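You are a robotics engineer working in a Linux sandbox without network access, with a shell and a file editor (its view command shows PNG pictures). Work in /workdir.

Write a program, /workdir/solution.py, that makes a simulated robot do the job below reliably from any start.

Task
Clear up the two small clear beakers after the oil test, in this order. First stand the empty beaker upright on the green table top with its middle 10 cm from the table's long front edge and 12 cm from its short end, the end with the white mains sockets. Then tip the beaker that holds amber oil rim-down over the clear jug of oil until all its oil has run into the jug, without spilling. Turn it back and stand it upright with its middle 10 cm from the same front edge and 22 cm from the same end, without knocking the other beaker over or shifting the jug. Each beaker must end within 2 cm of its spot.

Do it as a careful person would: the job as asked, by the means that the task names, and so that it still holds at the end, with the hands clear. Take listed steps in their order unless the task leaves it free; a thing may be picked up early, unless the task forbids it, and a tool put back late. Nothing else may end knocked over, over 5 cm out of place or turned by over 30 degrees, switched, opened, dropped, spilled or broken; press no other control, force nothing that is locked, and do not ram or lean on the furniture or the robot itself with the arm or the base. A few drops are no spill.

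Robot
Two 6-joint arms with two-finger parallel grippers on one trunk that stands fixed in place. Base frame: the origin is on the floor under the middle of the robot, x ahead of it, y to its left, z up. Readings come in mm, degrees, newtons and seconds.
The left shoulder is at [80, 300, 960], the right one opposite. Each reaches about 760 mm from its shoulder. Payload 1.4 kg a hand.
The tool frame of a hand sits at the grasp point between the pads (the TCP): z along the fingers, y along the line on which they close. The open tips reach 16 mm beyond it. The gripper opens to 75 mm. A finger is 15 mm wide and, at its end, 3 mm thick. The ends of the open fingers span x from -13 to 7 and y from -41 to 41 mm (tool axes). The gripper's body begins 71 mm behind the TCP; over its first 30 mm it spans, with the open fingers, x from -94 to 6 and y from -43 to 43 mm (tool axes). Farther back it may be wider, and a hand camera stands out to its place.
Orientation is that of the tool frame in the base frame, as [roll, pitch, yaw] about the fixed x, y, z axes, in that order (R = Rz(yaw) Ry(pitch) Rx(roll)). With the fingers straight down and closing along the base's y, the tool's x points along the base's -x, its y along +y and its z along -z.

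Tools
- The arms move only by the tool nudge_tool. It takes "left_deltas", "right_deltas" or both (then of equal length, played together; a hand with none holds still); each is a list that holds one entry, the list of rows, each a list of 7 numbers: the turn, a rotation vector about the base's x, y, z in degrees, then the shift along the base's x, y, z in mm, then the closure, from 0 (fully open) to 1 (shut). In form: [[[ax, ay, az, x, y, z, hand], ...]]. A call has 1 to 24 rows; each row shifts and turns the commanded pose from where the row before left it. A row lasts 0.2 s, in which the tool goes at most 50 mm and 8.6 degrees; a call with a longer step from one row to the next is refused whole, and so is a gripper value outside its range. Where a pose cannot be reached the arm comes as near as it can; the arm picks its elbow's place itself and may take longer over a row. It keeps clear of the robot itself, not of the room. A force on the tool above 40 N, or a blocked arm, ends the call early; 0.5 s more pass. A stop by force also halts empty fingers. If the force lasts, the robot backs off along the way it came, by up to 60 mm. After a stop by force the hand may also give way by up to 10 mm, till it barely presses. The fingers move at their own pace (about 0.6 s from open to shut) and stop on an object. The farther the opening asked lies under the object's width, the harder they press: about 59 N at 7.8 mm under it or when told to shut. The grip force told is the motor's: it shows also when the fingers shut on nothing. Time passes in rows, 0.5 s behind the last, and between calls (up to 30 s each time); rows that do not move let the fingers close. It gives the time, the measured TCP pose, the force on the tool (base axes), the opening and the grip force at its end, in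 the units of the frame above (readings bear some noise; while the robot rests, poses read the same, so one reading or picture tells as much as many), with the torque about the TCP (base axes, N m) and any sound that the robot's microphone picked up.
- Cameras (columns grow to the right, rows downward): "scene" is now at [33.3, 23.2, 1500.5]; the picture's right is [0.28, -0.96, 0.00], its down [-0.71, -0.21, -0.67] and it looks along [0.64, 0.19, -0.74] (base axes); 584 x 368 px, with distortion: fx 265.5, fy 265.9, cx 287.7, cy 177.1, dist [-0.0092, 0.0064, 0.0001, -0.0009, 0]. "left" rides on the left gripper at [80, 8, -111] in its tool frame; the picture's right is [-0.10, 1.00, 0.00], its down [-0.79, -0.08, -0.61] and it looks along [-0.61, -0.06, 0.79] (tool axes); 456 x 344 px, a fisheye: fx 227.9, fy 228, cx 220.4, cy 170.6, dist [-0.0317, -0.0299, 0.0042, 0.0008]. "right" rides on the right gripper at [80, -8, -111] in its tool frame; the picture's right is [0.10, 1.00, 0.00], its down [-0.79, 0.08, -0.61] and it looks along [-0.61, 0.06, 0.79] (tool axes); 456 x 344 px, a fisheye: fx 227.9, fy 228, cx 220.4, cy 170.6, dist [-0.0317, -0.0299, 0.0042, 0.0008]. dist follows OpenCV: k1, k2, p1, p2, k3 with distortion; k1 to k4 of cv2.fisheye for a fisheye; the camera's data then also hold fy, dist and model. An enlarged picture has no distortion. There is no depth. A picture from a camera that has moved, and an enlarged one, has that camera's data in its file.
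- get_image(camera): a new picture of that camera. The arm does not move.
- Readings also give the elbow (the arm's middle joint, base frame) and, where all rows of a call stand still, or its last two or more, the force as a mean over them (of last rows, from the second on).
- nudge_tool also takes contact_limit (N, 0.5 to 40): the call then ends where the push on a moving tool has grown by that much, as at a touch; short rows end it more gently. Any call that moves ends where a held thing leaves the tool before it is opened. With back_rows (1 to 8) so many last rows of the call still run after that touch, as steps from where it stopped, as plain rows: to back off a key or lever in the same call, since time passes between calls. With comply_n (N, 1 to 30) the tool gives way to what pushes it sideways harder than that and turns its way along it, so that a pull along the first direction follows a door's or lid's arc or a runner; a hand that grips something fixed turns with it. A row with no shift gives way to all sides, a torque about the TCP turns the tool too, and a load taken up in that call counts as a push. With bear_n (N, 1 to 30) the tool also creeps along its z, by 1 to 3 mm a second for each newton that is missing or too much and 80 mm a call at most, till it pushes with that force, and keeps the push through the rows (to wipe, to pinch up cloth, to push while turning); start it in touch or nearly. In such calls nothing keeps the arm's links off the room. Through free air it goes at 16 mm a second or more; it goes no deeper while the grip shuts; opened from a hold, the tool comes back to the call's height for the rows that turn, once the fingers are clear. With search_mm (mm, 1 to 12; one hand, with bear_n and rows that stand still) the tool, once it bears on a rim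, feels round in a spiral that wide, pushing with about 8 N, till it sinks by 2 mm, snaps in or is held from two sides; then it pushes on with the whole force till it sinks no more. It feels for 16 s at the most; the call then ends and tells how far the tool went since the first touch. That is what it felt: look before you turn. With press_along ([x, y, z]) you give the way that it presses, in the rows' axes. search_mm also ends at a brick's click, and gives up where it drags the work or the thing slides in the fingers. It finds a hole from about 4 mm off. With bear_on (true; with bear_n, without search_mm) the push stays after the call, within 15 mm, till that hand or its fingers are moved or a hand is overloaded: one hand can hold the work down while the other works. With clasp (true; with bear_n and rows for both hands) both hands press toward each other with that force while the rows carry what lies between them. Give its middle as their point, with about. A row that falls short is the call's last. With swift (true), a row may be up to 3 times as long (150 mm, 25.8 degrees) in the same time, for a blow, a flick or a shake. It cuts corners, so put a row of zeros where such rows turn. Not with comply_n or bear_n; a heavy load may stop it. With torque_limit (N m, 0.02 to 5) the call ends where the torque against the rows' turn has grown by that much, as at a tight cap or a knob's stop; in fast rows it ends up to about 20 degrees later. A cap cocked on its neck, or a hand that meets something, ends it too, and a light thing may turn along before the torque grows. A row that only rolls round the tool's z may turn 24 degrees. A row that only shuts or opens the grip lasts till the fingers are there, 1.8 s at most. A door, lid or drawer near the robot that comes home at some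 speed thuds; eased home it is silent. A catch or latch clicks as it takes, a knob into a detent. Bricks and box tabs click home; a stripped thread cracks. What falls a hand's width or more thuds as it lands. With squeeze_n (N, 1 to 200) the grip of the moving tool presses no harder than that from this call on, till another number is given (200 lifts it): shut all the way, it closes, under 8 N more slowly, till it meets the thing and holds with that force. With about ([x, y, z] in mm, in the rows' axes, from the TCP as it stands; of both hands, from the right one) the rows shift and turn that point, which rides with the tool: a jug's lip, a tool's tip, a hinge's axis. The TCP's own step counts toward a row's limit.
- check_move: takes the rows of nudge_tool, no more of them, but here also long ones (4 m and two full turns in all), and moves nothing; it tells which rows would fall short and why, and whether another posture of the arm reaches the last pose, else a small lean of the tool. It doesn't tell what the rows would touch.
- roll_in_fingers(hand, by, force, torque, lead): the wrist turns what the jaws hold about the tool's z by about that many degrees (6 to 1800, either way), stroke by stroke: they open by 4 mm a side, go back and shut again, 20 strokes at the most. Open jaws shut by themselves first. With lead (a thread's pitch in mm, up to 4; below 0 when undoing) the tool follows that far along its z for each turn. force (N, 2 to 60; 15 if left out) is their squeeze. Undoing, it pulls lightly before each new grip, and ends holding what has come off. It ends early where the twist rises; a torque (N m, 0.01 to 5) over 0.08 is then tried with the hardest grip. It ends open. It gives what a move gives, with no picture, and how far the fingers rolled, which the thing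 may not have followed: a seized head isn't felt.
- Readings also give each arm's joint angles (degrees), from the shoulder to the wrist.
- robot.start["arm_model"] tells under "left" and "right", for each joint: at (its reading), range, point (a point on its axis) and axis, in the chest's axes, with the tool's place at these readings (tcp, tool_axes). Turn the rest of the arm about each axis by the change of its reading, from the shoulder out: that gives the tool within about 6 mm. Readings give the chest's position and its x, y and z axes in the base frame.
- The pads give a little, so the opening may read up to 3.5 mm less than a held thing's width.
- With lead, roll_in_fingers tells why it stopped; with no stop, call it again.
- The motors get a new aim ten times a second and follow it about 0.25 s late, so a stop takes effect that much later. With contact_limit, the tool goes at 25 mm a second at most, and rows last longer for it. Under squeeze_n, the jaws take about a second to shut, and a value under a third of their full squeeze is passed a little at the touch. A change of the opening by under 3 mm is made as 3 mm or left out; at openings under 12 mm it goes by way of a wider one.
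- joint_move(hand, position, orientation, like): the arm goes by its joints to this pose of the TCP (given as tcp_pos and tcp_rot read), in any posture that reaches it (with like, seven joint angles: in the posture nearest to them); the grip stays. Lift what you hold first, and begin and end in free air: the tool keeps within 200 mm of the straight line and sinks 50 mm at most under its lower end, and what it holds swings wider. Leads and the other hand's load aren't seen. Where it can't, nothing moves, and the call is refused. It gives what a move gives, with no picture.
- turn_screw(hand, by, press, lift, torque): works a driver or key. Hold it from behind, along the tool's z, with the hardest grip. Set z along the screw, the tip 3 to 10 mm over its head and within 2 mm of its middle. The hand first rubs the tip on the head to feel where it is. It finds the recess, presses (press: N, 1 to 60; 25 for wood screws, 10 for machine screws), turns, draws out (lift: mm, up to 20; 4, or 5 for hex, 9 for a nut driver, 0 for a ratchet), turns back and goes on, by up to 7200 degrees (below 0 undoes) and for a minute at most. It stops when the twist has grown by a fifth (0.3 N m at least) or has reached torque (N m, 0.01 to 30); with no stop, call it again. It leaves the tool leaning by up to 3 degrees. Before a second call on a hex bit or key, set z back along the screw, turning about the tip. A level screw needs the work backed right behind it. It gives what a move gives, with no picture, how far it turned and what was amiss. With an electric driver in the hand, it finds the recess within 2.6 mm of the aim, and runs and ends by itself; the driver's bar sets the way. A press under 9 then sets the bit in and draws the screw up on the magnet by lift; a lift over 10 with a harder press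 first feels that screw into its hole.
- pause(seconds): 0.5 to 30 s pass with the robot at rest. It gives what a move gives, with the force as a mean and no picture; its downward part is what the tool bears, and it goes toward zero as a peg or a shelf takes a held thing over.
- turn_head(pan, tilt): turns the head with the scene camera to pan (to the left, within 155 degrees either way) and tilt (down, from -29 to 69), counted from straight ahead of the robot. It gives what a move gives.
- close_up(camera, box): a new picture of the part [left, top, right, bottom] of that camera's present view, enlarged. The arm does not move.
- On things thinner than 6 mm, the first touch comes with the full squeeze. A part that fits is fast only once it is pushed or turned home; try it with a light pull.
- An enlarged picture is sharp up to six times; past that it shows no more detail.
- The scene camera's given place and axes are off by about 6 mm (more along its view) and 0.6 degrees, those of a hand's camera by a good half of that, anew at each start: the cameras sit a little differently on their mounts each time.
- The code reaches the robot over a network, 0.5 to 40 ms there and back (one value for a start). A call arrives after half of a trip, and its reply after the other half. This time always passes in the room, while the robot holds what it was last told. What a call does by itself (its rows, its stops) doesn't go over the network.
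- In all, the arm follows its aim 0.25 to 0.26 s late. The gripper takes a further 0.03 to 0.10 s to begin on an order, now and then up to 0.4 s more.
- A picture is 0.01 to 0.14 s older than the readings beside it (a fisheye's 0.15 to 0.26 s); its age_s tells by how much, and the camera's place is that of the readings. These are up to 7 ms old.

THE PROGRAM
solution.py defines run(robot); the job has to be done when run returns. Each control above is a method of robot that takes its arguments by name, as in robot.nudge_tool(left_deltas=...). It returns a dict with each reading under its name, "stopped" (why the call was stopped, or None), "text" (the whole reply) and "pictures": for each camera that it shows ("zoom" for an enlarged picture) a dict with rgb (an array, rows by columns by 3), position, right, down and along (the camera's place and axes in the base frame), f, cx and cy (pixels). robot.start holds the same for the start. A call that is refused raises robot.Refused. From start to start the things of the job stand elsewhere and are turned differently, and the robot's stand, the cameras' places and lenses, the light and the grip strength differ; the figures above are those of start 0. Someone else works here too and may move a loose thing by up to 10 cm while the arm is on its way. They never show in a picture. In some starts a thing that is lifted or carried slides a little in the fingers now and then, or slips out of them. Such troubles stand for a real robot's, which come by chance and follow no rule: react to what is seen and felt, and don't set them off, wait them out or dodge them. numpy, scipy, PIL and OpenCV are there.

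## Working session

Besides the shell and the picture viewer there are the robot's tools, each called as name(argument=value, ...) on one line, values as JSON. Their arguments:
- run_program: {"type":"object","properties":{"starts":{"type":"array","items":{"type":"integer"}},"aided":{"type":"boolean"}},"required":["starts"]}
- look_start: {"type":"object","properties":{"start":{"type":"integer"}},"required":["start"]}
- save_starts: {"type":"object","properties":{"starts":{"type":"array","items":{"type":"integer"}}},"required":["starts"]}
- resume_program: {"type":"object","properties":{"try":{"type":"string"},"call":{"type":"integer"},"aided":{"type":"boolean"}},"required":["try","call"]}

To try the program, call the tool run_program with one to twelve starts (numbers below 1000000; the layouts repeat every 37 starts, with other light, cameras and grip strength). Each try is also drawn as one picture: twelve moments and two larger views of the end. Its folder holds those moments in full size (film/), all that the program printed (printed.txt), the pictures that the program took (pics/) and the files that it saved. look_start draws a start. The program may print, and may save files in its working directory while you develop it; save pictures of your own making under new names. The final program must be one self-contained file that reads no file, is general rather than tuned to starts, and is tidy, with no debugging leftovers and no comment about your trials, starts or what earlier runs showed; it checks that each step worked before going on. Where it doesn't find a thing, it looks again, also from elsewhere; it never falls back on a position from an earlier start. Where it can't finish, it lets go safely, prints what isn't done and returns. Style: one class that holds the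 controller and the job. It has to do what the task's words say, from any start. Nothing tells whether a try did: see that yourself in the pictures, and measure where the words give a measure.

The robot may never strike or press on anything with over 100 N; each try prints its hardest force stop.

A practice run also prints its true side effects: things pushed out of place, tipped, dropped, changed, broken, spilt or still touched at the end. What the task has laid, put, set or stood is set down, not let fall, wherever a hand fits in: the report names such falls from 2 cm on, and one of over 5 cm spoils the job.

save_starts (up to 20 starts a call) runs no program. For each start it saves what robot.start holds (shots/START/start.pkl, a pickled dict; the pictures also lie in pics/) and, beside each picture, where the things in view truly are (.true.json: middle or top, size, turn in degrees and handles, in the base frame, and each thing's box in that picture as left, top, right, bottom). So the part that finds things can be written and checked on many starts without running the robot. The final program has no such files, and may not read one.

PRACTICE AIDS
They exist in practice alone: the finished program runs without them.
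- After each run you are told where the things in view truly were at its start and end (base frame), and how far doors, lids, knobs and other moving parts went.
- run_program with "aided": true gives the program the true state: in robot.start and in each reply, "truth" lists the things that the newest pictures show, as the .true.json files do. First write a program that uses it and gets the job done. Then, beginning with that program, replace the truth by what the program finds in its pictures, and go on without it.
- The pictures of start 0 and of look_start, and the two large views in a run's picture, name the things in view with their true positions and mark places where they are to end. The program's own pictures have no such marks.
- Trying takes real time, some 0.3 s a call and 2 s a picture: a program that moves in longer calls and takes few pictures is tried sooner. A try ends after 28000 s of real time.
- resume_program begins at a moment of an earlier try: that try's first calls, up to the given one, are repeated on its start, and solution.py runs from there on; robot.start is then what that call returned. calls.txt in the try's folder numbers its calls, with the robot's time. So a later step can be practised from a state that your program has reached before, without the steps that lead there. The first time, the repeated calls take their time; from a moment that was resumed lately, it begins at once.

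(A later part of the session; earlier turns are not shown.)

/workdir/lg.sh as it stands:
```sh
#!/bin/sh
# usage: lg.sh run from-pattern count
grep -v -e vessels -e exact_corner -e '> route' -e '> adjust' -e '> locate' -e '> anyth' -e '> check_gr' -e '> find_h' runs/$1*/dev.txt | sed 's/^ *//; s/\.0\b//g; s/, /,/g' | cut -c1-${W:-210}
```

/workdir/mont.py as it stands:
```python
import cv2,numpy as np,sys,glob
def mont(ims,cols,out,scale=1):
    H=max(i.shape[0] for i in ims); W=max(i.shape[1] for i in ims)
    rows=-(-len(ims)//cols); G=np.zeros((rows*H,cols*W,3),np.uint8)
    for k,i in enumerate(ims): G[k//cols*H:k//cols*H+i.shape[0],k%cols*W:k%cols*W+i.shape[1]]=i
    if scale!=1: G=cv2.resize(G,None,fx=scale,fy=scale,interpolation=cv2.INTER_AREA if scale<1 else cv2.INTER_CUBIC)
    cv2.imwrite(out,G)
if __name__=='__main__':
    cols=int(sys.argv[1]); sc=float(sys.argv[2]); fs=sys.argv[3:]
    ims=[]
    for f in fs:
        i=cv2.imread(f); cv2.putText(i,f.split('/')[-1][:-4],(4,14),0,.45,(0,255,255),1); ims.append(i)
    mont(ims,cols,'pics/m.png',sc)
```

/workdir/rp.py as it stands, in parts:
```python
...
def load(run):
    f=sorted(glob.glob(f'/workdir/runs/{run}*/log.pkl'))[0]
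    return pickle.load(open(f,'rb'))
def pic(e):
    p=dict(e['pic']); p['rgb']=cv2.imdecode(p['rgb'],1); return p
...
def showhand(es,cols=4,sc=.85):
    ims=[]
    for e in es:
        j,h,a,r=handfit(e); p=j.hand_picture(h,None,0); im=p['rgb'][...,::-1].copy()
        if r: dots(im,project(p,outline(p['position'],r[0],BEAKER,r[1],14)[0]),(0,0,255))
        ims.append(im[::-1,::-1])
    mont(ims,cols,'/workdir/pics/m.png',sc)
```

run_program(starts=[90,62,94,95,96,97,98,100,101,102], aided=true)

```text
start 90: the program ran to its end; ended at 270 s after 235 calls; force stops 0; side effects: spray beaker tipped; picture: runs/017_start90/film.png
truly, at the start (base frame, mm): graduated beaker middle [527.0, 93.0, 840.0], turned -70.0 degrees; green table top top [500.0, 50.0, 800.0], turned -90.0 degrees; spray beaker middle [470.0, 208.0, 840.0], turned -90.0 degrees; oil jug middle [520.0, 365.0, 872.0], turned -45.0 degrees; tare key middle [688.0, -146.0, 842.0], slid to -0.0 (shut 0.0, open 2.0); parts scale middle [772.0, -100.0, 829.0], turned -90.0 degrees; socket latch button middle [750.0, 285.0, 883.0], slid to -0.0 (shut 0.0, open 4.0)
truly, at the end (base frame, mm): graduated beaker middle [480.0, -200.0, 840.0], turned -123.0 degrees; green table top top [500.0, 50.0, 800.0], turned -90.0 degrees; spray beaker middle [511.0, -124.0, 835.0], turned 178.0 degrees; oil jug middle [520.0, 365.0, 872.0], turned -45.0 degrees
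truly, parts that move: tare key slides from 0 (shut) to 2 (open) mm: -0 at the start, -0 to -0 on the way, -0 at the end; socket latch button slides from 0 (shut) to 4 (open) mm: -0 at the start, -0 to -0 on the way, -0 at the end; power key slides from 0 (shut) to 2 (open) mm: -0 at the start, -0 to -0 on the way, -0 at the end; test key slides from 0 (shut) to 2 (open) mm: -0 at the start, -0 to -0 on the way, -0 at the end; ohm key slides from 0 (shut) to 2 (open) mm: -0 at the start, -0 to -0 on the way, -0 at the end
Setback: the hand's camera does not show the oil beaker where it should be.
Setback: the oil beaker slipped out of the fingers.
Setback: the jug and two upright beakers were not found.
Setback: the jug and two upright beakers were not found.
Setback: the jug and two upright beakers were not found.
Setback: the jug and two upright beakers were not found.
Setback: the jug and two upright beakers were not found.
Not done: the oil beaker is not seen on its spot.

start 62: the program ran to its end; ended at 85 s after 83 calls; force stops 0; side effects: none; picture: runs/017_start62/film.png
truly, at the start (base frame, mm): graduated beaker middle [500.0, -211.0, 840.0], turned -90.0 degrees; green table top top [450.0, 50.0, 800.0], turned -90.0 degrees; spray beaker middle [445.0, -107.0, 840.0], turned -72.0 degrees; oil jug middle [459.0, 83.0, 872.0], turned -123.0 degrees; tare key middle [638.0, -146.0, 842.0], slid to -0.0 (shut 0.0, open 2.0); socket latch button middle [700.0, 285.0, 883.0], slid to -0.0 (shut 0.0, open 4.0); test key middle [708.0, 161.0, 863.0], slid to -0.0 (shut 0.0, open 2.0); power key middle [708.0, 106.0, 863.0], slid to -0.0 (shut 0.0, open 2.0); parts scale middle [722.0, -100.0, 829.0], turned -90.0 degrees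; ohm key middle [757.0, 132.0, 863.0], slid to -0.0 (shut 0.0, open 2.0)
truly, at the end (base frame, mm): graduated beaker middle [435.0, -188.0, 840.0], turned -76.0 degrees; green table top top [450.0, 50.0, 800.0], turned -90.0 degrees; spray beaker middle [445.0, -107.0, 840.0], turned -72.0 degrees; oil jug middle [459.0, 83.0, 872.0], turned -123.0 degrees
truly, parts that move: tare key slides from 0 (shut) to 2 (open) mm: -0 at the start, -0 to -0 on the way, -0 at the end; socket latch button slides from 0 (shut) to 4 (open) mm: -0 at the start, -0 to -0 on the way, -0 at the end; test key slides from 0 (shut) to 2 (open) mm: -0 at the start, -0 to -0 on the way, -0 at the end; power key slides from 0 (shut) to 2 (open) mm: -0 at the start, -0 to -0 on the way, -0 at the end; ohm key slides from 0 (shut) to 2 (open) mm: -0 at the start, -0 to -0 on the way, -0 at the end
Setback: the hand's camera does not show the oil beaker where it should be.
Setback: there is no room to grip the oil beaker.
Setback: there is no room to grip the oil beaker.
Setback: there is no room to grip the oil beaker.
Setback: there is no room to grip the oil beaker.
Setback: there is no room to grip the oil beaker.
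Not done: the oil beaker is not seen on its spot; the oil is not poured.

start 94: the program ran to its end; ended at 212 s after 157 calls; force stops 0; side effects: none; picture: runs/017_start94/film.png
truly, at the start (base frame, mm): graduated beaker middle [480.0, -194.0, 840.0], turned -138.0 degrees; green table top top [450.0, 0.0, 800.0], turned -90.0 degrees; spray beaker middle [396.0, -88.0, 840.0], turned 103.0 degrees; oil jug middle [440.0, 147.0, 872.0], turned -69.0 degrees; tare key middle [638.0, -196.0, 842.0], slid to -0.0 (shut 0.0, open 2.0); socket latch button middle [700.0, 235.0, 883.0], slid to -0.0 (shut 0.0, open 4.0); parts scale middle [722.0, -150.0, 829.0], turned -90.0 degrees; test key middle [708.0, 111.0, 863.0], slid to -0.0 (shut 0.0, open 2.0); power key middle [708.0, 56.0, 863.0], slid to -0.0 (shut 0.0, open 2.0); ohm key middle [757.0, 82.0, 863.0], slid to -0.0 (shut 0.0, open 2.0)
truly, at the end (base frame, mm): graduated beaker middle [429.0, -243.0, 840.0], turned -179.0 degrees; green table top top [450.0, 0.0, 800.0], turned -90.0 degrees; spray beaker middle [430.0, -159.0, 840.0], turned 90.0 degrees; oil jug middle [440.0, 147.0, 872.0], turned -69.0 degrees
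truly, parts that move: tare key slides from 0 (shut) to 2 (open) mm: -0 at the start, -0 to -0 on the way, -0 at the end; socket latch button slides from 0 (shut) to 4 (open) mm: -0 at the start, -0 to -0 on the way, -0 at the end; test key slides from 0 (shut) to 2 (open) mm: -0 at the start, -0 to -0 on the way, -0 at the end; power key slides from 0 (shut) to 2 (open) mm: -0 at the start, -0 to -0 on the way, -0 at the end; ohm key slides from 0 (shut) to 2 (open) mm: -0 at the start, -0 to -0 on the way, -0 at the end
Done: the oil is poured and both beakers stand on their spots.

start 95: the program ran to its end; ended at 318 s after 272 calls; force stops 0; side effects: none; picture: runs/017_start95/film.png
truly, at the start (base frame, mm): graduated beaker middle [455.0, -99.0, 840.0], turned 67.0 degrees; green table top top [450.0, 50.0, 800.0], turned -90.0 degrees; spray beaker middle [432.0, 61.0, 840.0], turned 91.0 degrees; oil jug middle [457.0, 263.0, 872.0], turned 40.0 degrees; tare key middle [638.0, -146.0, 842.0], slid to -0.0 (shut 0.0, open 2.0); socket latch button middle [700.0, 285.0, 883.0], slid to -0.0 (shut 0.0, open 4.0); parts scale middle [722.0, -100.0, 829.0], turned -90.0 degrees; test key middle [708.0, 161.0, 863.0], slid to -0.0 (shut 0.0, open 2.0); power key middle [708.0, 106.0, 863.0], slid to -0.0 (shut 0.0, open 2.0)
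truly, at the end (base frame, mm): graduated beaker middle [430.0, -199.0, 840.0], turned 46.0 degrees; green table top top [450.0, 50.0, 800.0], turned -90.0 degrees; spray beaker middle [429.0, -103.0, 840.0], turned 75.0 degrees; oil jug middle [457.0, 263.0, 872.0], turned 40.0 degrees
truly, parts that move: tare key slides from 0 (shut) to 2 (open) mm: -0 at the start, -0 to -0 on the way, -0 at the end; socket latch button slides from 0 (shut) to 4 (open) mm: -0 at the start, -0 to -0 on the way, -0 at the end; test key slides from 0 (shut) to 2 (open) mm: -0 at the start, -0 to -0 on the way, -0 at the end; power key slides from 0 (shut) to 2 (open) mm: -0 at the start, -0 to -0 on the way, -0 at the end; ohm key slides from 0 (shut) to 2 (open) mm: -0 at the start, -0 to -0 on the way, -0 at the end
Setback: the hand's camera does not show the empty beaker where it should be.
Setback: the jug and two upright beakers were not found.
Setback: the jug and two upright beakers were not found.
Setback: the jug and two upright beakers were not found.
Done: the oil is poured and both beakers stand on their spots.

start 96: the program ran to its end; ended at 194 s after 142 calls; force stops 0; side effects: none; picture: runs/017_start96/film.png
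truly, at the start (base frame, mm): graduated beaker middle [532.0, 80.0, 840.0], turned 125.0 degrees; green table top top [500.0, 50.0, 800.0], turned -90.0 degrees; spray beaker middle [453.0, 241.0, 840.0], turned 46.0 degrees; oil jug middle [510.0, 399.0, 872.0], turned -90.0 degrees; tare key middle [688.0, -146.0, 842.0], slid to -0.0 (shut 0.0, open 2.0); parts scale middle [772.0, -100.0, 829.0], turned -90.0 degrees; socket latch button middle [750.0, 285.0, 883.0], slid to -0.0 (shut 0.0, open 4.0)
truly, at the end (base frame, mm): graduated beaker middle [486.0, -199.0, 840.0], turned 93.0 degrees; green table top top [500.0, 50.0, 800.0], turned -90.0 degrees; spray beaker middle [478.0, -101.0, 840.0], turned -46.0 degrees; oil jug middle [510.0, 399.0, 872.0], turned -90.0 degrees
truly, parts that move: tare key slides from 0 (shut) to 2 (open) mm: -0 at the start, -0 to -0 on the way, -0 at the end; socket latch button slides from 0 (shut) to 4 (open) mm: -0 at the start, -0 to -0 on the way, -0 at the end; power key slides from 0 (shut) to 2 (open) mm: -0 at the start, -0 to -0 on the way, -0 at the end; test key slides from 0 (shut) to 2 (open) mm: -0 at the start, -0 to -0 on the way, -0 at the end; ohm key slides from 0 (shut) to 2 (open) mm: -0 at the start, -0 to -0 on the way, -0 at the end; start key slides from 0 (shut) to 2 (open) mm: -0 at the start, -0 to -0 on the way, -0 at the end
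Setback: the hand's camera does not show the empty beaker where it should be.
Done: the oil is poured and both beakers stand on their spots.

start 97: the program ran to its end; ended at 204 s after 147 calls; force stops 0; side effects: none; picture: runs/017_start97/film.png
truly, at the start (base frame, mm): graduated beaker middle [506.0, 108.0, 840.0], turned 158.0 degrees; green table top top [500.0, 50.0, 800.0], turned -90.0 degrees; spray beaker middle [484.0, 210.0, 840.0], turned -95.0 degrees; oil jug middle [528.0, 362.0, 872.0], turned -162.0 degrees; tare key middle [688.0, -146.0, 842.0], slid to -0.0 (shut 0.0, open 2.0); parts scale middle [772.0, -100.0, 829.0], turned -90.0 degrees; socket latch button middle [750.0, 285.0, 883.0], slid to -0.0 (shut 0.0, open 4.0)
truly, at the end (base frame, mm): graduated beaker middle [481.0, -206.0, 840.0], turned 120.0 degrees; green table top top [500.0, 50.0, 800.0], turned -90.0 degrees; spray beaker middle [475.0, -108.0, 840.0], turned -138.0 degrees; oil jug middle [528.0, 362.0, 872.0], turned -162.0 degrees
truly, parts that move: tare key slides from 0 (shut) to 2 (open) mm: -0 at the start, -0 to -0 on the way, -0 at the end; socket latch button slides from 0 (shut) to 4 (open) mm: -0 at the start, -0 to -0 on the way, -0 at the end; power key slides from 0 (shut) to 2 (open) mm: -0 at the start, -0 to -0 on the way, -0 at the end; test key slides from 0 (shut) to 2 (open) mm: -0 at the start, -0 to -0 on the way, -0 at the end; ohm key slides from 0 (shut) to 2 (open) mm: -0 at the start, -0 to -0 on the way, -0 at the end
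Setback: the oil beaker slipped out of the fingers.
Done: the oil is poured and both beakers stand on their spots.

start 98: the program ran to its end; ended at 156 s after 111 calls; force stops 0; side effects: none; picture: runs/017_start98/film.png
truly, at the start (base frame, mm): graduated beaker middle [590.0, -66.0, 840.0], turned -110.0 degrees; green table top top [600.0, 50.0, 800.0], turned -90.0 degrees; spray beaker middle [570.0, 37.0, 840.0], turned -90.0 degrees; oil jug middle [593.0, 204.0, 872.0], turned 13.0 degrees; tare key middle [788.0, -146.0, 842.0], slid to -0.0 (shut 0.0, open 2.0)
truly, at the end (base frame, mm): graduated beaker middle [582.0, -195.0, 840.0], turned -129.0 degrees; green table top top [600.0, 50.0, 800.0], turned -90.0 degrees; spray beaker middle [579.0, -96.0, 840.0], turned -166.0 degrees; oil jug middle [593.0, 204.0, 872.0], turned 13.0 degrees
truly, parts that move: tare key slides from 0 (shut) to 2 (open) mm: -0 at the start, -0 to -0 on the way, -0 at the end; power key slides from 0 (shut) to 2 (open) mm: -0 at the start, -0 to -0 on the way, -0 at the end; test key slides from 0 (shut) to 2 (open) mm: -0 at the start, -0 to -0 on the way, -0 at the end; ohm key slides from 0 (shut) to 2 (open) mm: -0 at the start, -0 to -0 on the way, -0 at the end; socket latch button slides from 0 (shut) to 4 (open) mm: -0 at the start, -0 to -0 on the way, -0 at the end
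Done: the oil is poured and both beakers stand on their spots.

start 100: the program ran to its end; ended at 36 s after 65 calls; force stops 0; side effects: none; picture: runs/017_start100/film.png
truly, at the start (base frame, mm): graduated beaker middle [507.0, -260.0, 840.0], turned 164.0 degrees; green table top top [450.0, 0.0, 800.0], turned -90.0 degrees; spray beaker middle [423.0, -84.0, 840.0], turned -172.0 degrees; oil jug middle [484.0, 129.0, 872.0], turned 50.0 degrees; tare key middle [638.0, -196.0, 842.0], slid to -0.0 (shut 0.0, open 2.0); socket latch button middle [700.0, 235.0, 883.0], slid to -0.0 (shut 0.0, open 4.0); test key middle [708.0, 111.0, 863.0], slid to -0.0 (shut 0.0, open 2.0); parts scale middle [722.0, -150.0, 829.0], turned -90.0 degrees; power key middle [708.0, 56.0, 863.0], slid to -0.0 (shut 0.0, open 2.0); ohm key middle [757.0, 82.0, 863.0], slid to -0.0 (shut 0.0, open 2.0)
truly, at the end (base frame, mm): graduated beaker middle [507.0, -260.0, 840.0], turned 164.0 degrees; green table top top [450.0, 0.0, 800.0], turned -90.0 degrees; spray beaker middle [423.0, -84.0, 840.0], turned -172.0 degrees; oil jug middle [484.0, 129.0, 872.0], turned 50.0 degrees
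truly, parts that move: tare key slides from 0 (shut) to 2 (open) mm: -0 at the start, -0 to -0 on the way, -0 at the end; socket latch button slides from 0 (shut) to 4 (open) mm: -0 at the start, -0 to -0 on the way, -0 at the end; test key slides from 0 (shut) to 2 (open) mm: -0 at the start, -0 to -0 on the way, -0 at the end; power key slides from 0 (shut) to 2 (open) mm: -0 at the start, -0 to -0 on the way, -0 at the end; ohm key slides from 0 (shut) to 2 (open) mm: -0 at the start, -0 to -0 on the way, -0 at the end
Setback: the jug and two upright beakers were not found.
Setback: the jug and two upright beakers were not found.
Setback: the jug and two upright beakers were not found.
Setback: the jug and two upright beakers were not found.
Setback: the jug and two upright beakers were not found.
Not done: the empty beaker is not seen on its spot; the oil beaker is not seen on its spot; the oil is not poured.

start 101: the program ran to its end; ended at 179 s after 134 calls; force stops 0; side effects: none; picture: runs/017_start101/film.png
truly, at the start (base frame, mm): graduated beaker middle [558.0, 9.0, 840.0], turned -167.0 degrees; green table top top [500.0, 0.0, 800.0], turned -90.0 degrees; spray beaker middle [463.0, 212.0, 840.0], turned -81.0 degrees; oil jug middle [510.0, 365.0, 872.0], turned -90.0 degrees; tare key middle [688.0, -196.0, 842.0], slid to -0.0 (shut 0.0, open 2.0); parts scale middle [772.0, -150.0, 829.0], turned -90.0 degrees; socket latch button middle [750.0, 235.0, 883.0], slid to -0.0 (shut 0.0, open 4.0)
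truly, at the end (base frame, mm): graduated beaker middle [483.0, -254.0, 840.0], turned 171.0 degrees; green table top top [500.0, 0.0, 800.0], turned -90.0 degrees; spray beaker middle [486.0, -153.0, 840.0], turned -170.0 degrees; oil jug middle [510.0, 365.0, 872.0], turned -90.0 degrees
truly, parts that move: tare key slides from 0 (shut) to 2 (open) mm: -0 at the start, -0 to -0 on the way, -0 at the end; socket latch button slides from 0 (shut) to 4 (open) mm: -0 at the start, -0 to -0 on the way, -0 at the end; power key slides from 0 (shut) to 2 (open) mm: -0 at the start, -0 to -0 on the way, -0 at the end; test key slides from 0 (shut) to 2 (open) mm: -0 at the start, -0 to -0 on the way, -0 at the end; ohm key slides from 0 (shut) to 2 (open) mm: -0 at the start, -0 to -0 on the way, -0 at the end
Done: the oil is poured and both beakers stand on their spots.

start 102: the program ran to its end; ended at 270 s after 205 calls; force stops 0; side effects: none; picture: runs/017_start102/film.png
truly, at the start (base frame, mm): graduated beaker middle [526.0, -90.0, 840.0], turned -166.0 degrees; green table top top [500.0, -50.0, 800.0], turned -90.0 degrees; spray beaker middle [492.0, 27.0, 840.0], turned -107.0 degrees; oil jug middle [507.0, 278.0, 872.0], turned -174.0 degrees; tare key middle [688.0, -246.0, 842.0], slid to -0.0 (shut 0.0, open 2.0); parts scale middle [772.0, -200.0, 829.0], turned -90.0 degrees
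truly, at the end (base frame, mm): graduated beaker middle [487.0, -300.0, 840.0], turned 142.0 degrees; green table top top [500.0, -50.0, 800.0], turned -90.0 degrees; spray beaker middle [478.0, -207.0, 840.0], turned -165.0 degrees; oil jug middle [507.0, 278.0, 872.0], turned -174.0 degrees
truly, parts that move: tare key slides from 0 (shut) to 2 (open) mm: -0 at the start, -0 to -0 on the way, -0 at the end; power key slides from 0 (shut) to 2 (open) mm: -0 at the start, -0 to -0 on the way, -0 at the end; test key slides from 0 (shut) to 2 (open) mm: -0 at the start, -0 to -0 on the way, -0 at the end; ohm key slides from 0 (shut) to 2 (open) mm: -0 at the start, -0 to -0 on the way, -0 at the end; socket latch button slides from 0 (shut) to 4 (open) mm: -0 at the start, -0 to -0 on the way, -0 at the end
Done: the oil is poured and both beakers stand on their spots.
```

```bash
cd /workdir; cat > f.sh <<'E'
#!/bin/sh
./lg.sh $1 | sed 's/ z\[800,880\] t0//g; s/ z\[800,945\] t0//; s/ corner.*//; s/ op / /; s/ F \[.*\]//' | cut -c1-${2:-150}
E
chmod +x f.sh; for s in 90 97; do echo --- $s; ./f.sh 017_start$s | grep -B9 -A0 -m1 "slipped out"; done; echo --- 62; ./f.sh 017_start62 | grep -v '^\. ' | grep -B14 -m1 "no room" | grep -v -e pour_plans -e '^# .* scene' -e park; for s in 100 95; do echo --- $s; grep -e "< vessels" -e "RAISE" -e "# .* scene" runs/017_start$s/dev.txt | sed 's/^ *//; s/\.0\b//g; s/, /,/g; s/ z\[800,880\] t0//g; s/ z\[800,945\] t0//' | grep -B12 -m1 "not found" | grep -v RAISE | tail -9 | cut -c1-170; done
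```

```text
--- 90
. l 6 [0,0,0] -> [553.5,-109.6,871.1] 69.10 t 227.20
. l 4 [0.2,0.3,30.1] -> [548.8,-106.1,874.4] 69.10 t 228.50
. l 4 [4.9,-3.2,26.8] -> [553.3,-110,900.7] 69.10 t 229.80
# 61 left G[480,-197] S[555,-95] z[828,909] t0 O[520,365]
< check_grasp True ([47,-0.1,26],[-0.87,0,-0.49]) 0.3s
> set_down
< route [561.7,-99.6,898,-40.1,30.2] [522.1,-50.3,898,-60,30.1] [522.1,-50.3,898,-60,30.1] [482.4,-100.9,898,-80,30] [482.4,-100.9,898,-80,30]
!! stopped in row 11 (left hand): the held thing left the tool; the commanded pose is now the measured one ()
. l 13 [-79.3,-1.3,14.5] -> [485.6,-101.9,939.4] 0.00 t 233.80
RAISE Setback('the oil beaker slipped out of the fingers')
--- 97
# 36 scene G[481,-206] S[542,360] z[1027,1151] t138 O[528,362]
PEEK tilt 138.30 138 true-plan [-2.8,3.2,-4.7] dir [0.05,1,-0]
. l 18 [-1.5,-46.4,-60.1] -> [545.1,325.9,1005.3] 68.90 t 130.30
. l 18 [0.7,-3.6,48.8] -> [546.2,321.8,1057.9] 68.90 t 134.40
> set_down
< route [552.6,330,1062.8,43.9,29] [569.3,215.7,1062.8,16.9,29.5] [569.3,215.7,898,16.9,29.5] [486,-98.6,898,-70,30] [486,-98.6,898,-70,30]
. l 22 [2.1,-169.1,-164.8] -> [545.2,152.8,892.7] 68.90 t 139.80
!! stopped in row 9 (left hand): the held thing left the tool; the commanded pose is now the measured one ()
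. l 21 [-65.7,-259.5,0.4] -> [520.1,50,901.9] 0.00 t 142.40
RAISE Setback('the oil beaker slipped out of the fingers')
--- 62
> survey
< find_handle None -121.00[-123] 0.0s
< survey None j[482.9,106][413.4,138.7] e[449.3,-178.5][128.8,106.4] o[459,-97.8][209.5,115.7]
> best_hand oil beaker
< best_hand left  1.0s
> pick_up left oil beaker
RAISE Setback('there is no room to grip the oil beaker')
--- 100
# 6 scene G[507,-260] S[423,-84] O[484,129]
# 7 scene G[507,-260] S[423,-84] O[484,129]
< vessels [479.6,110.4]0.90
< vessels [508.2,-274.7]0.90 [424.5,-93.3]0.60 [361.9,-112.1]0.47 [368.2,375.8]0.41 [468,99.1]0.41
# 8 scene G[507,-260] S[423,-84] O[484,129]
# 9 scene G[507,-260] S[423,-84] O[484,129]
# 10 scene G[507,-260] S[423,-84] O[484,129]
< vessels [479.4,110.2]0.91
< vessels [511.1,-274.6]0.91 [426.4,-92.5]0.62 [362,-114.9]0.46 [417,-278.9]0.42 [451.5,-145.5]0.41
--- 95
# 70 scene G[397,-256] S[429,-103] O[457,263]
# 71 scene G[397,-256] S[429,-103] O[457,263]
< vessels [445.5,243.3]0.91
< vessels [425.6,-122.6]0.87 [402.3,219.9]0.55 [352.8,-233.8]0.46 [530.6,283.9]0.44 [375.6,-102.8]0.44
# 72 scene G[397,-256] S[429,-103] O[457,263]
# 73 scene G[397,-256] S[429,-103] O[457,263]
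# 74 scene G[397,-256] S[429,-103] O[457,263]
< vessels [444.6,251.6]0.92
< vessels [425.3,-114.6]0.88 [403.5,224.9]0.47 [530.6,296.2]0.41
```

```bash
cd /workdir; cat > t19.py <<'E'
from rp import *
ims=[]
for a in sys.argv[1:]:
    run,i=a.split('#'); e=load(run)[int(i)]; im=pic(e)['rgb'][...,::-1].copy(); cv2.putText(im,a,(3,14),0,.5,(0,255,255),1); ims.append(im); print(a,im.shape,e['ctx'])
mont(ims,3,'pics/m.png',1)
E
./f.sh 017_start90 | grep -A8 -m1 "slipped out" | grep '^#'; ./f.sh 017_start62 | grep -B6 -m1 "does not show"; ./f.sh 017_start95 | grep -v '^\. ' | grep -e '< survey' -e RAISE -e '> pick' -e touch_down -e '^#.* scene' | awk '/^#/{k=$4$5$6$7$8; if(k==p){next}; p=k} {print}' | head -40;  python3 t19.py 017_start100#7 017_start100#10 017_start95#71 017_start95#74 017_start90#64 017_start62#28
```

```text
# 62 scene G[480,-200] S[511,-124] z[785,885] t88 O[520,365]
. l 23 [161.5,-633,-127.1] -> [361.4,-73.4,918.6] 75.10 t 65.20
# 20 scene G[435,-188] S[445,-107] O[459,83]
< anything_moved False j[483.2,105.6][412.9,138.6] e[449.1,-178.6][128.7,106.1] o[458.6,-97.7][209.6,115.1]
# 21 left G[435,-188] S[445,-107] O[459,83]
< adjust_eye None [79,7.1,-106.9]0.91 0.1s
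# 22 left G[435,-188] S[445,-107] O[459,83]
RAISE Setback("the hand's camera does not show the oil beaker where it should be")
# 0 scene G[455,-99] S[432,61] O[457,263]
< survey None j[442.3,245.7][585.3,119.1] e[451.9,-115][224.7,129.7] o[427.2,49][388.6,104.5]
> pick_up left empty beaker
# 14 scene G[433,-203] z[857,939] t1 S[432,61] O[457,263]
> touch_down left 851.41
# 17 scene G[435,-206] S[432,61] O[457,263]
< survey None j[442.3,245.8][585.5,119.1] e[430.9,-224.5][115.1,108.9] o[427.2,49][388.5,104.5]
> pick_up left oil beaker
# 29 scene G[435,-206] S[433,61] z[828,909] t0 O[457,263]
# 31 scene G[435,-206] S[451,297] z[1000,1091] t8 O[457,263]
# 33 scene G[435,-206] S[453,316] z[984,1109] t43 O[457,263]
# 35 scene G[435,-206] S[455,254] z[1035,1162] t137 O[457,263]
# 37 scene G[435,-206] S[455,253] z[1035,1162] t137 O[457,263]
# 38 scene G[435,-206] S[438,-102] z[836,925] t5 O[457,263]
> touch_down left 850.45
# 41 scene G[435,-206] S[440,-116] O[457,263]
< survey None j[444.5,248][587.6,121.4] e[430.9,-224.4][115.2,108.8] o[436.1,-131.9][207.7,113.8]
> pick_up left oil beaker
# 52 scene G[397,-256] S[428,-105] z[851,935] t2 O[457,263]
# 53 scene G[397,-256] S[426,-97] z[842,930] t5 O[457,263]
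> touch_down left 851.64
# 56 scene G[397,-256] S[429,-103] O[457,263]
< survey None j[446.7,242.5][586.4,122.1] e[393,-280.3][63.2,70.2] o[425,-122.7][221,101.7]
> pick_up right empty beaker
RAISE Setback("the hand's camera does not show the empty beaker where it should be")
RAISE Setback("the hand's camera does not show the empty beaker where it should be")
RAISE Setback('the jug and two upright beakers were not found')
RAISE Setback('the jug and two upright beakers were not found')
RAISE Setback('the jug and two upright beakers were not found')
< survey None j[445.3,247.8][587.5,122.1] e[392.4,-276.4][63.2,70.3] o[425.6,-118.7][221,103.1]
> pick_up right empty beaker
# 104 scene G[427,-202] z[845,927] t1 S[429,-103] O[457,263]
> touch_down right 852.53
# 107 scene G[430,-199] S[429,-103] O[457,263]
< survey None j[445.5,247.5][587.3,122.3] e[424.8,-216.7][123,102.6] o[425,-118.8][220.9,102.6]
017_start100#7 (372, 584, 3) ['survey']
017_start100#10 (372, 584, 3) ['survey']
017_start95#71 (372, 584, 3) ['survey']
017_start95#74 (372, 584, 3) ['survey']
017_start90#64 (372, 584, 3) ['survey']
017_start62#28 (372, 584, 3) ['survey']
```

View /workdir/pics/m.png

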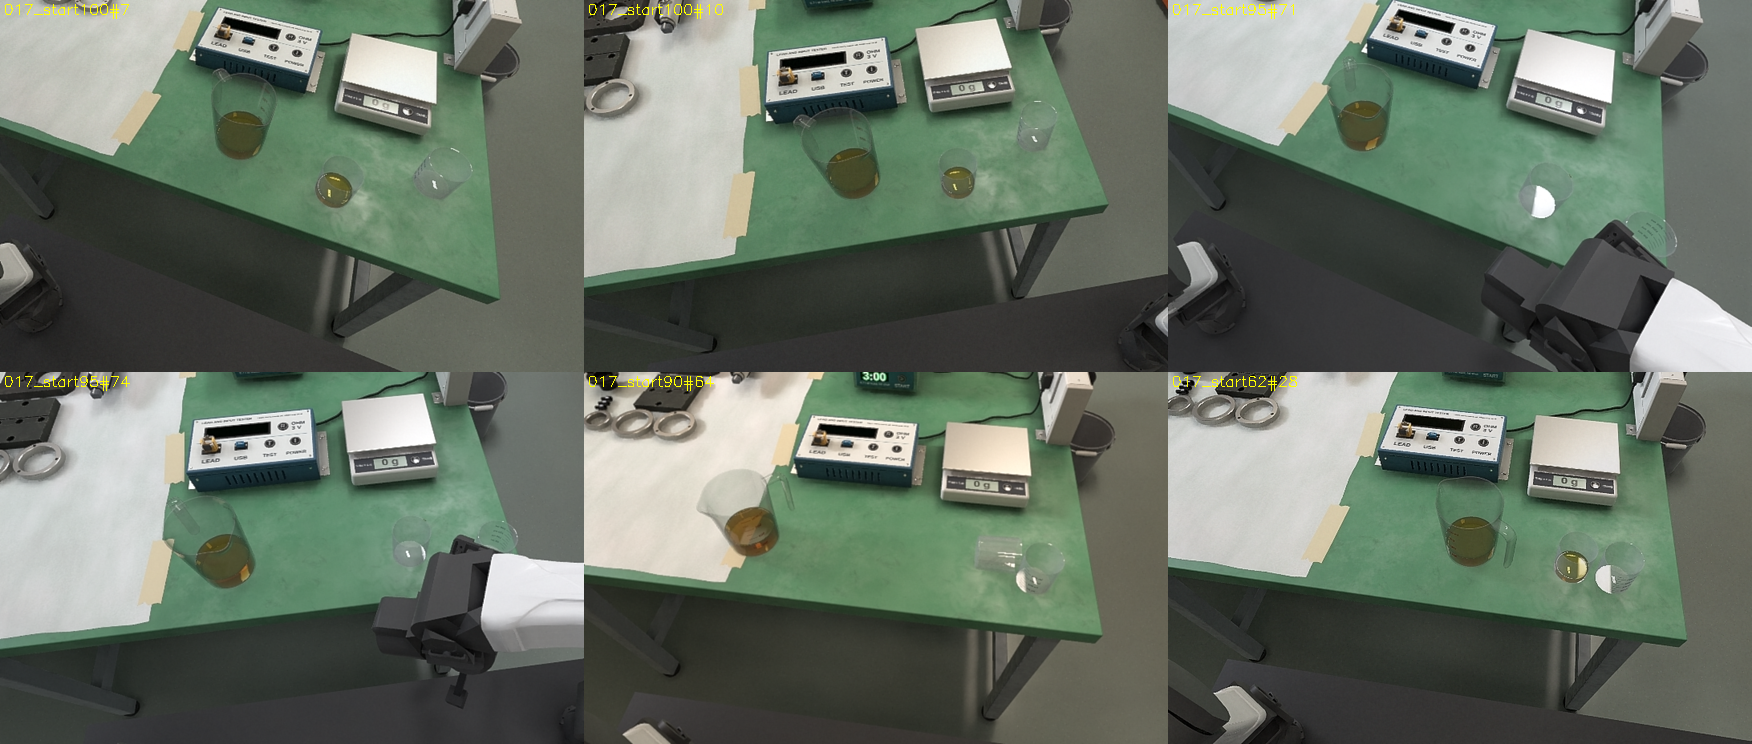

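```bash
cd /workdir; ./lg.sh 017_start95 | sed 's/ z\[800,880\] t0//g; s/ z\[800,945\] t0//; s/ corner.*//' | grep -B9 -A26 -m1 "does not show" | grep -v -e '^# .* scene' -e find_h| cut -c1-170; ./f.sh 017_start95 | sed -n '/^# 41 /,/^# 52 /p' | grep -e '^# 4[5-9]' -e '^# 5' -e route; ./f.sh 017_start96 | grep -B2 "does not show" | grep '^#'; ./f.sh 017_start90 | grep -B2 "does not show" | grep '^#'; python3 t6.py 017_start62 017_start95 017_start96 017_start90 | sed -n 2p
```

```text
> pick_up right empty beaker
< route [199.8,-560.1,1038.9,-60.2,50] [305.5,-341.5,1038.9,-47.6,40] [305.5,-341.5,1010,-47.6,40] [311.1,-223,1010,-35,30] [311.1,-223,913,-35,30]
. r 15 [111.3,337.1,-125.9] -> [313.1,-221.4,918.6] op 74.90 F [-0.1,-0.3,2] t 231.70
< anything_moved False j[446.7,242.5][586.4,122.1] e[393,-280.3][63.2,70.2] o[425,-122.7][221,101.7]
# 64 right G[397,-256] S[429,-103] O[457,263]
< adjust_eye None [80.3,-6.6,-105]0.88 0.1s
. r 2 [-2,-1.6,-5.6] -> [310.8,-223.2,911] op 74.90 F [1.4,0.3,1.5] t 233.20
# 65 right G[397,-256] S[429,-103] O[457,263]
RAISE Setback("the hand's camera does not show the empty beaker where it should be")
RAISE Setback("the hand's camera does not show the empty beaker where it should be")
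> park right
. r 10 [-81.8,57.5,60] -> [233,-169.9,961.1] op 74.90 F [1.8,-4.4,-1.8] t 238.00
< route [233,-169.9,1010,-34.8,29.9] [366.5,-415,1010,-17.4,39.9] [366.5,-415,1040,-17.4,39.9] [200,-560,1040,-60,50] [200,-560,1040,-60,50]
. r 18 [-33,-390.1,78.9] -> [235,-168.3,981.1] op 74.90 F [-0.9,1.5,-0.1] t 238.80
> park left
> survey
RAISE Setback('the jug and two upright beakers were not found')
> park right
< route [235.1,-168.3,1010,-34.8,30.2] [367.6,-414.2,1010,-17.4,40.1] [367.6,-414.2,1040,-17.4,40.1] [200,-560,1040,-60,50] [200,-560,1040,-60,50]
. r 17 [-35.1,-391.7,58.8] -> [235.2,-169.3,983] op 74.90 F [-1.9,0.2,-2.9] t 245.20
> park left
> survey
< route [196.9,561.3,1042.4,60.8,49.9] [366.5,114.7,1042.4,-44.6,40] [366.5,114.7,1010,-44.6,40] [436.1,-31.9,1010,-90,30] [436.1,-31.9,913,-90,30]
# 45 scene G[435,-206] S[440,-116] O[457,263]
# 46 left G[435,-206] S[440,-116] O[457,263]
# 47 left G[435,-206] S[440,-116] O[457,263]
# 48 left G[435,-206] S[440,-116] O[457,263]
# 49 left G[435,-206] S[440,-116] O[457,263]
# 50 left G[397,-256] S[440,-116] O[457,263]
# 51 left G[397,-256] S[439,-117] z[830,911] t1 O[457,263]
< route [435.8,-132.2,898,-89.8,30.6] [429.1,-75.9,898,-79.9,30.3] [429.1,-75.9,898,-79.9,30.3] [422.3,-119.6,898,-70,30] [422.3,-119.6,898,-70,30]
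# 52 scene G[397,-256] S[428,-105] z[851,935] t2 O[457,263]
# 8 right G[627,88] S[453,241] O[510,399]
# 50 left G[480,-197] S[556,-94] O[520,365]
762#14cNone[0.6,0.6,0.2]0.50 762#15cNone[0.6,0.9,0.1]0.54 795#15cNone[0.6,0.7,0.0]0.49 795#39cNone[0.8,0.0,0.5]0.52 796#24cNone[0.7,0.6,0.2]0.51 796#47cNone[0.6,0.4,1.0]0.56 796#48H[1,0,11,3]0.65 790#8F[10,3,3,6,0]0.82 790#9[5,0,-2,2,0]0.87 790#14cNone[0.6,1.0,0.4]0.50 790#28H[6,0,-12,-5]0.87 790#30H[5,0,-11,-6]0.93 790#39H[17,0,-9,-13]0.78 790#40H[16,0,-10,-10]0.94 790#50lNone[0.4,0.6,0.6]0.44 790#47F[39,59,-19,-6,-4]0.84 790#48[-1,-3,-3,-2,-2]0.68 790#49[1,3,3,2,2]0.61
```

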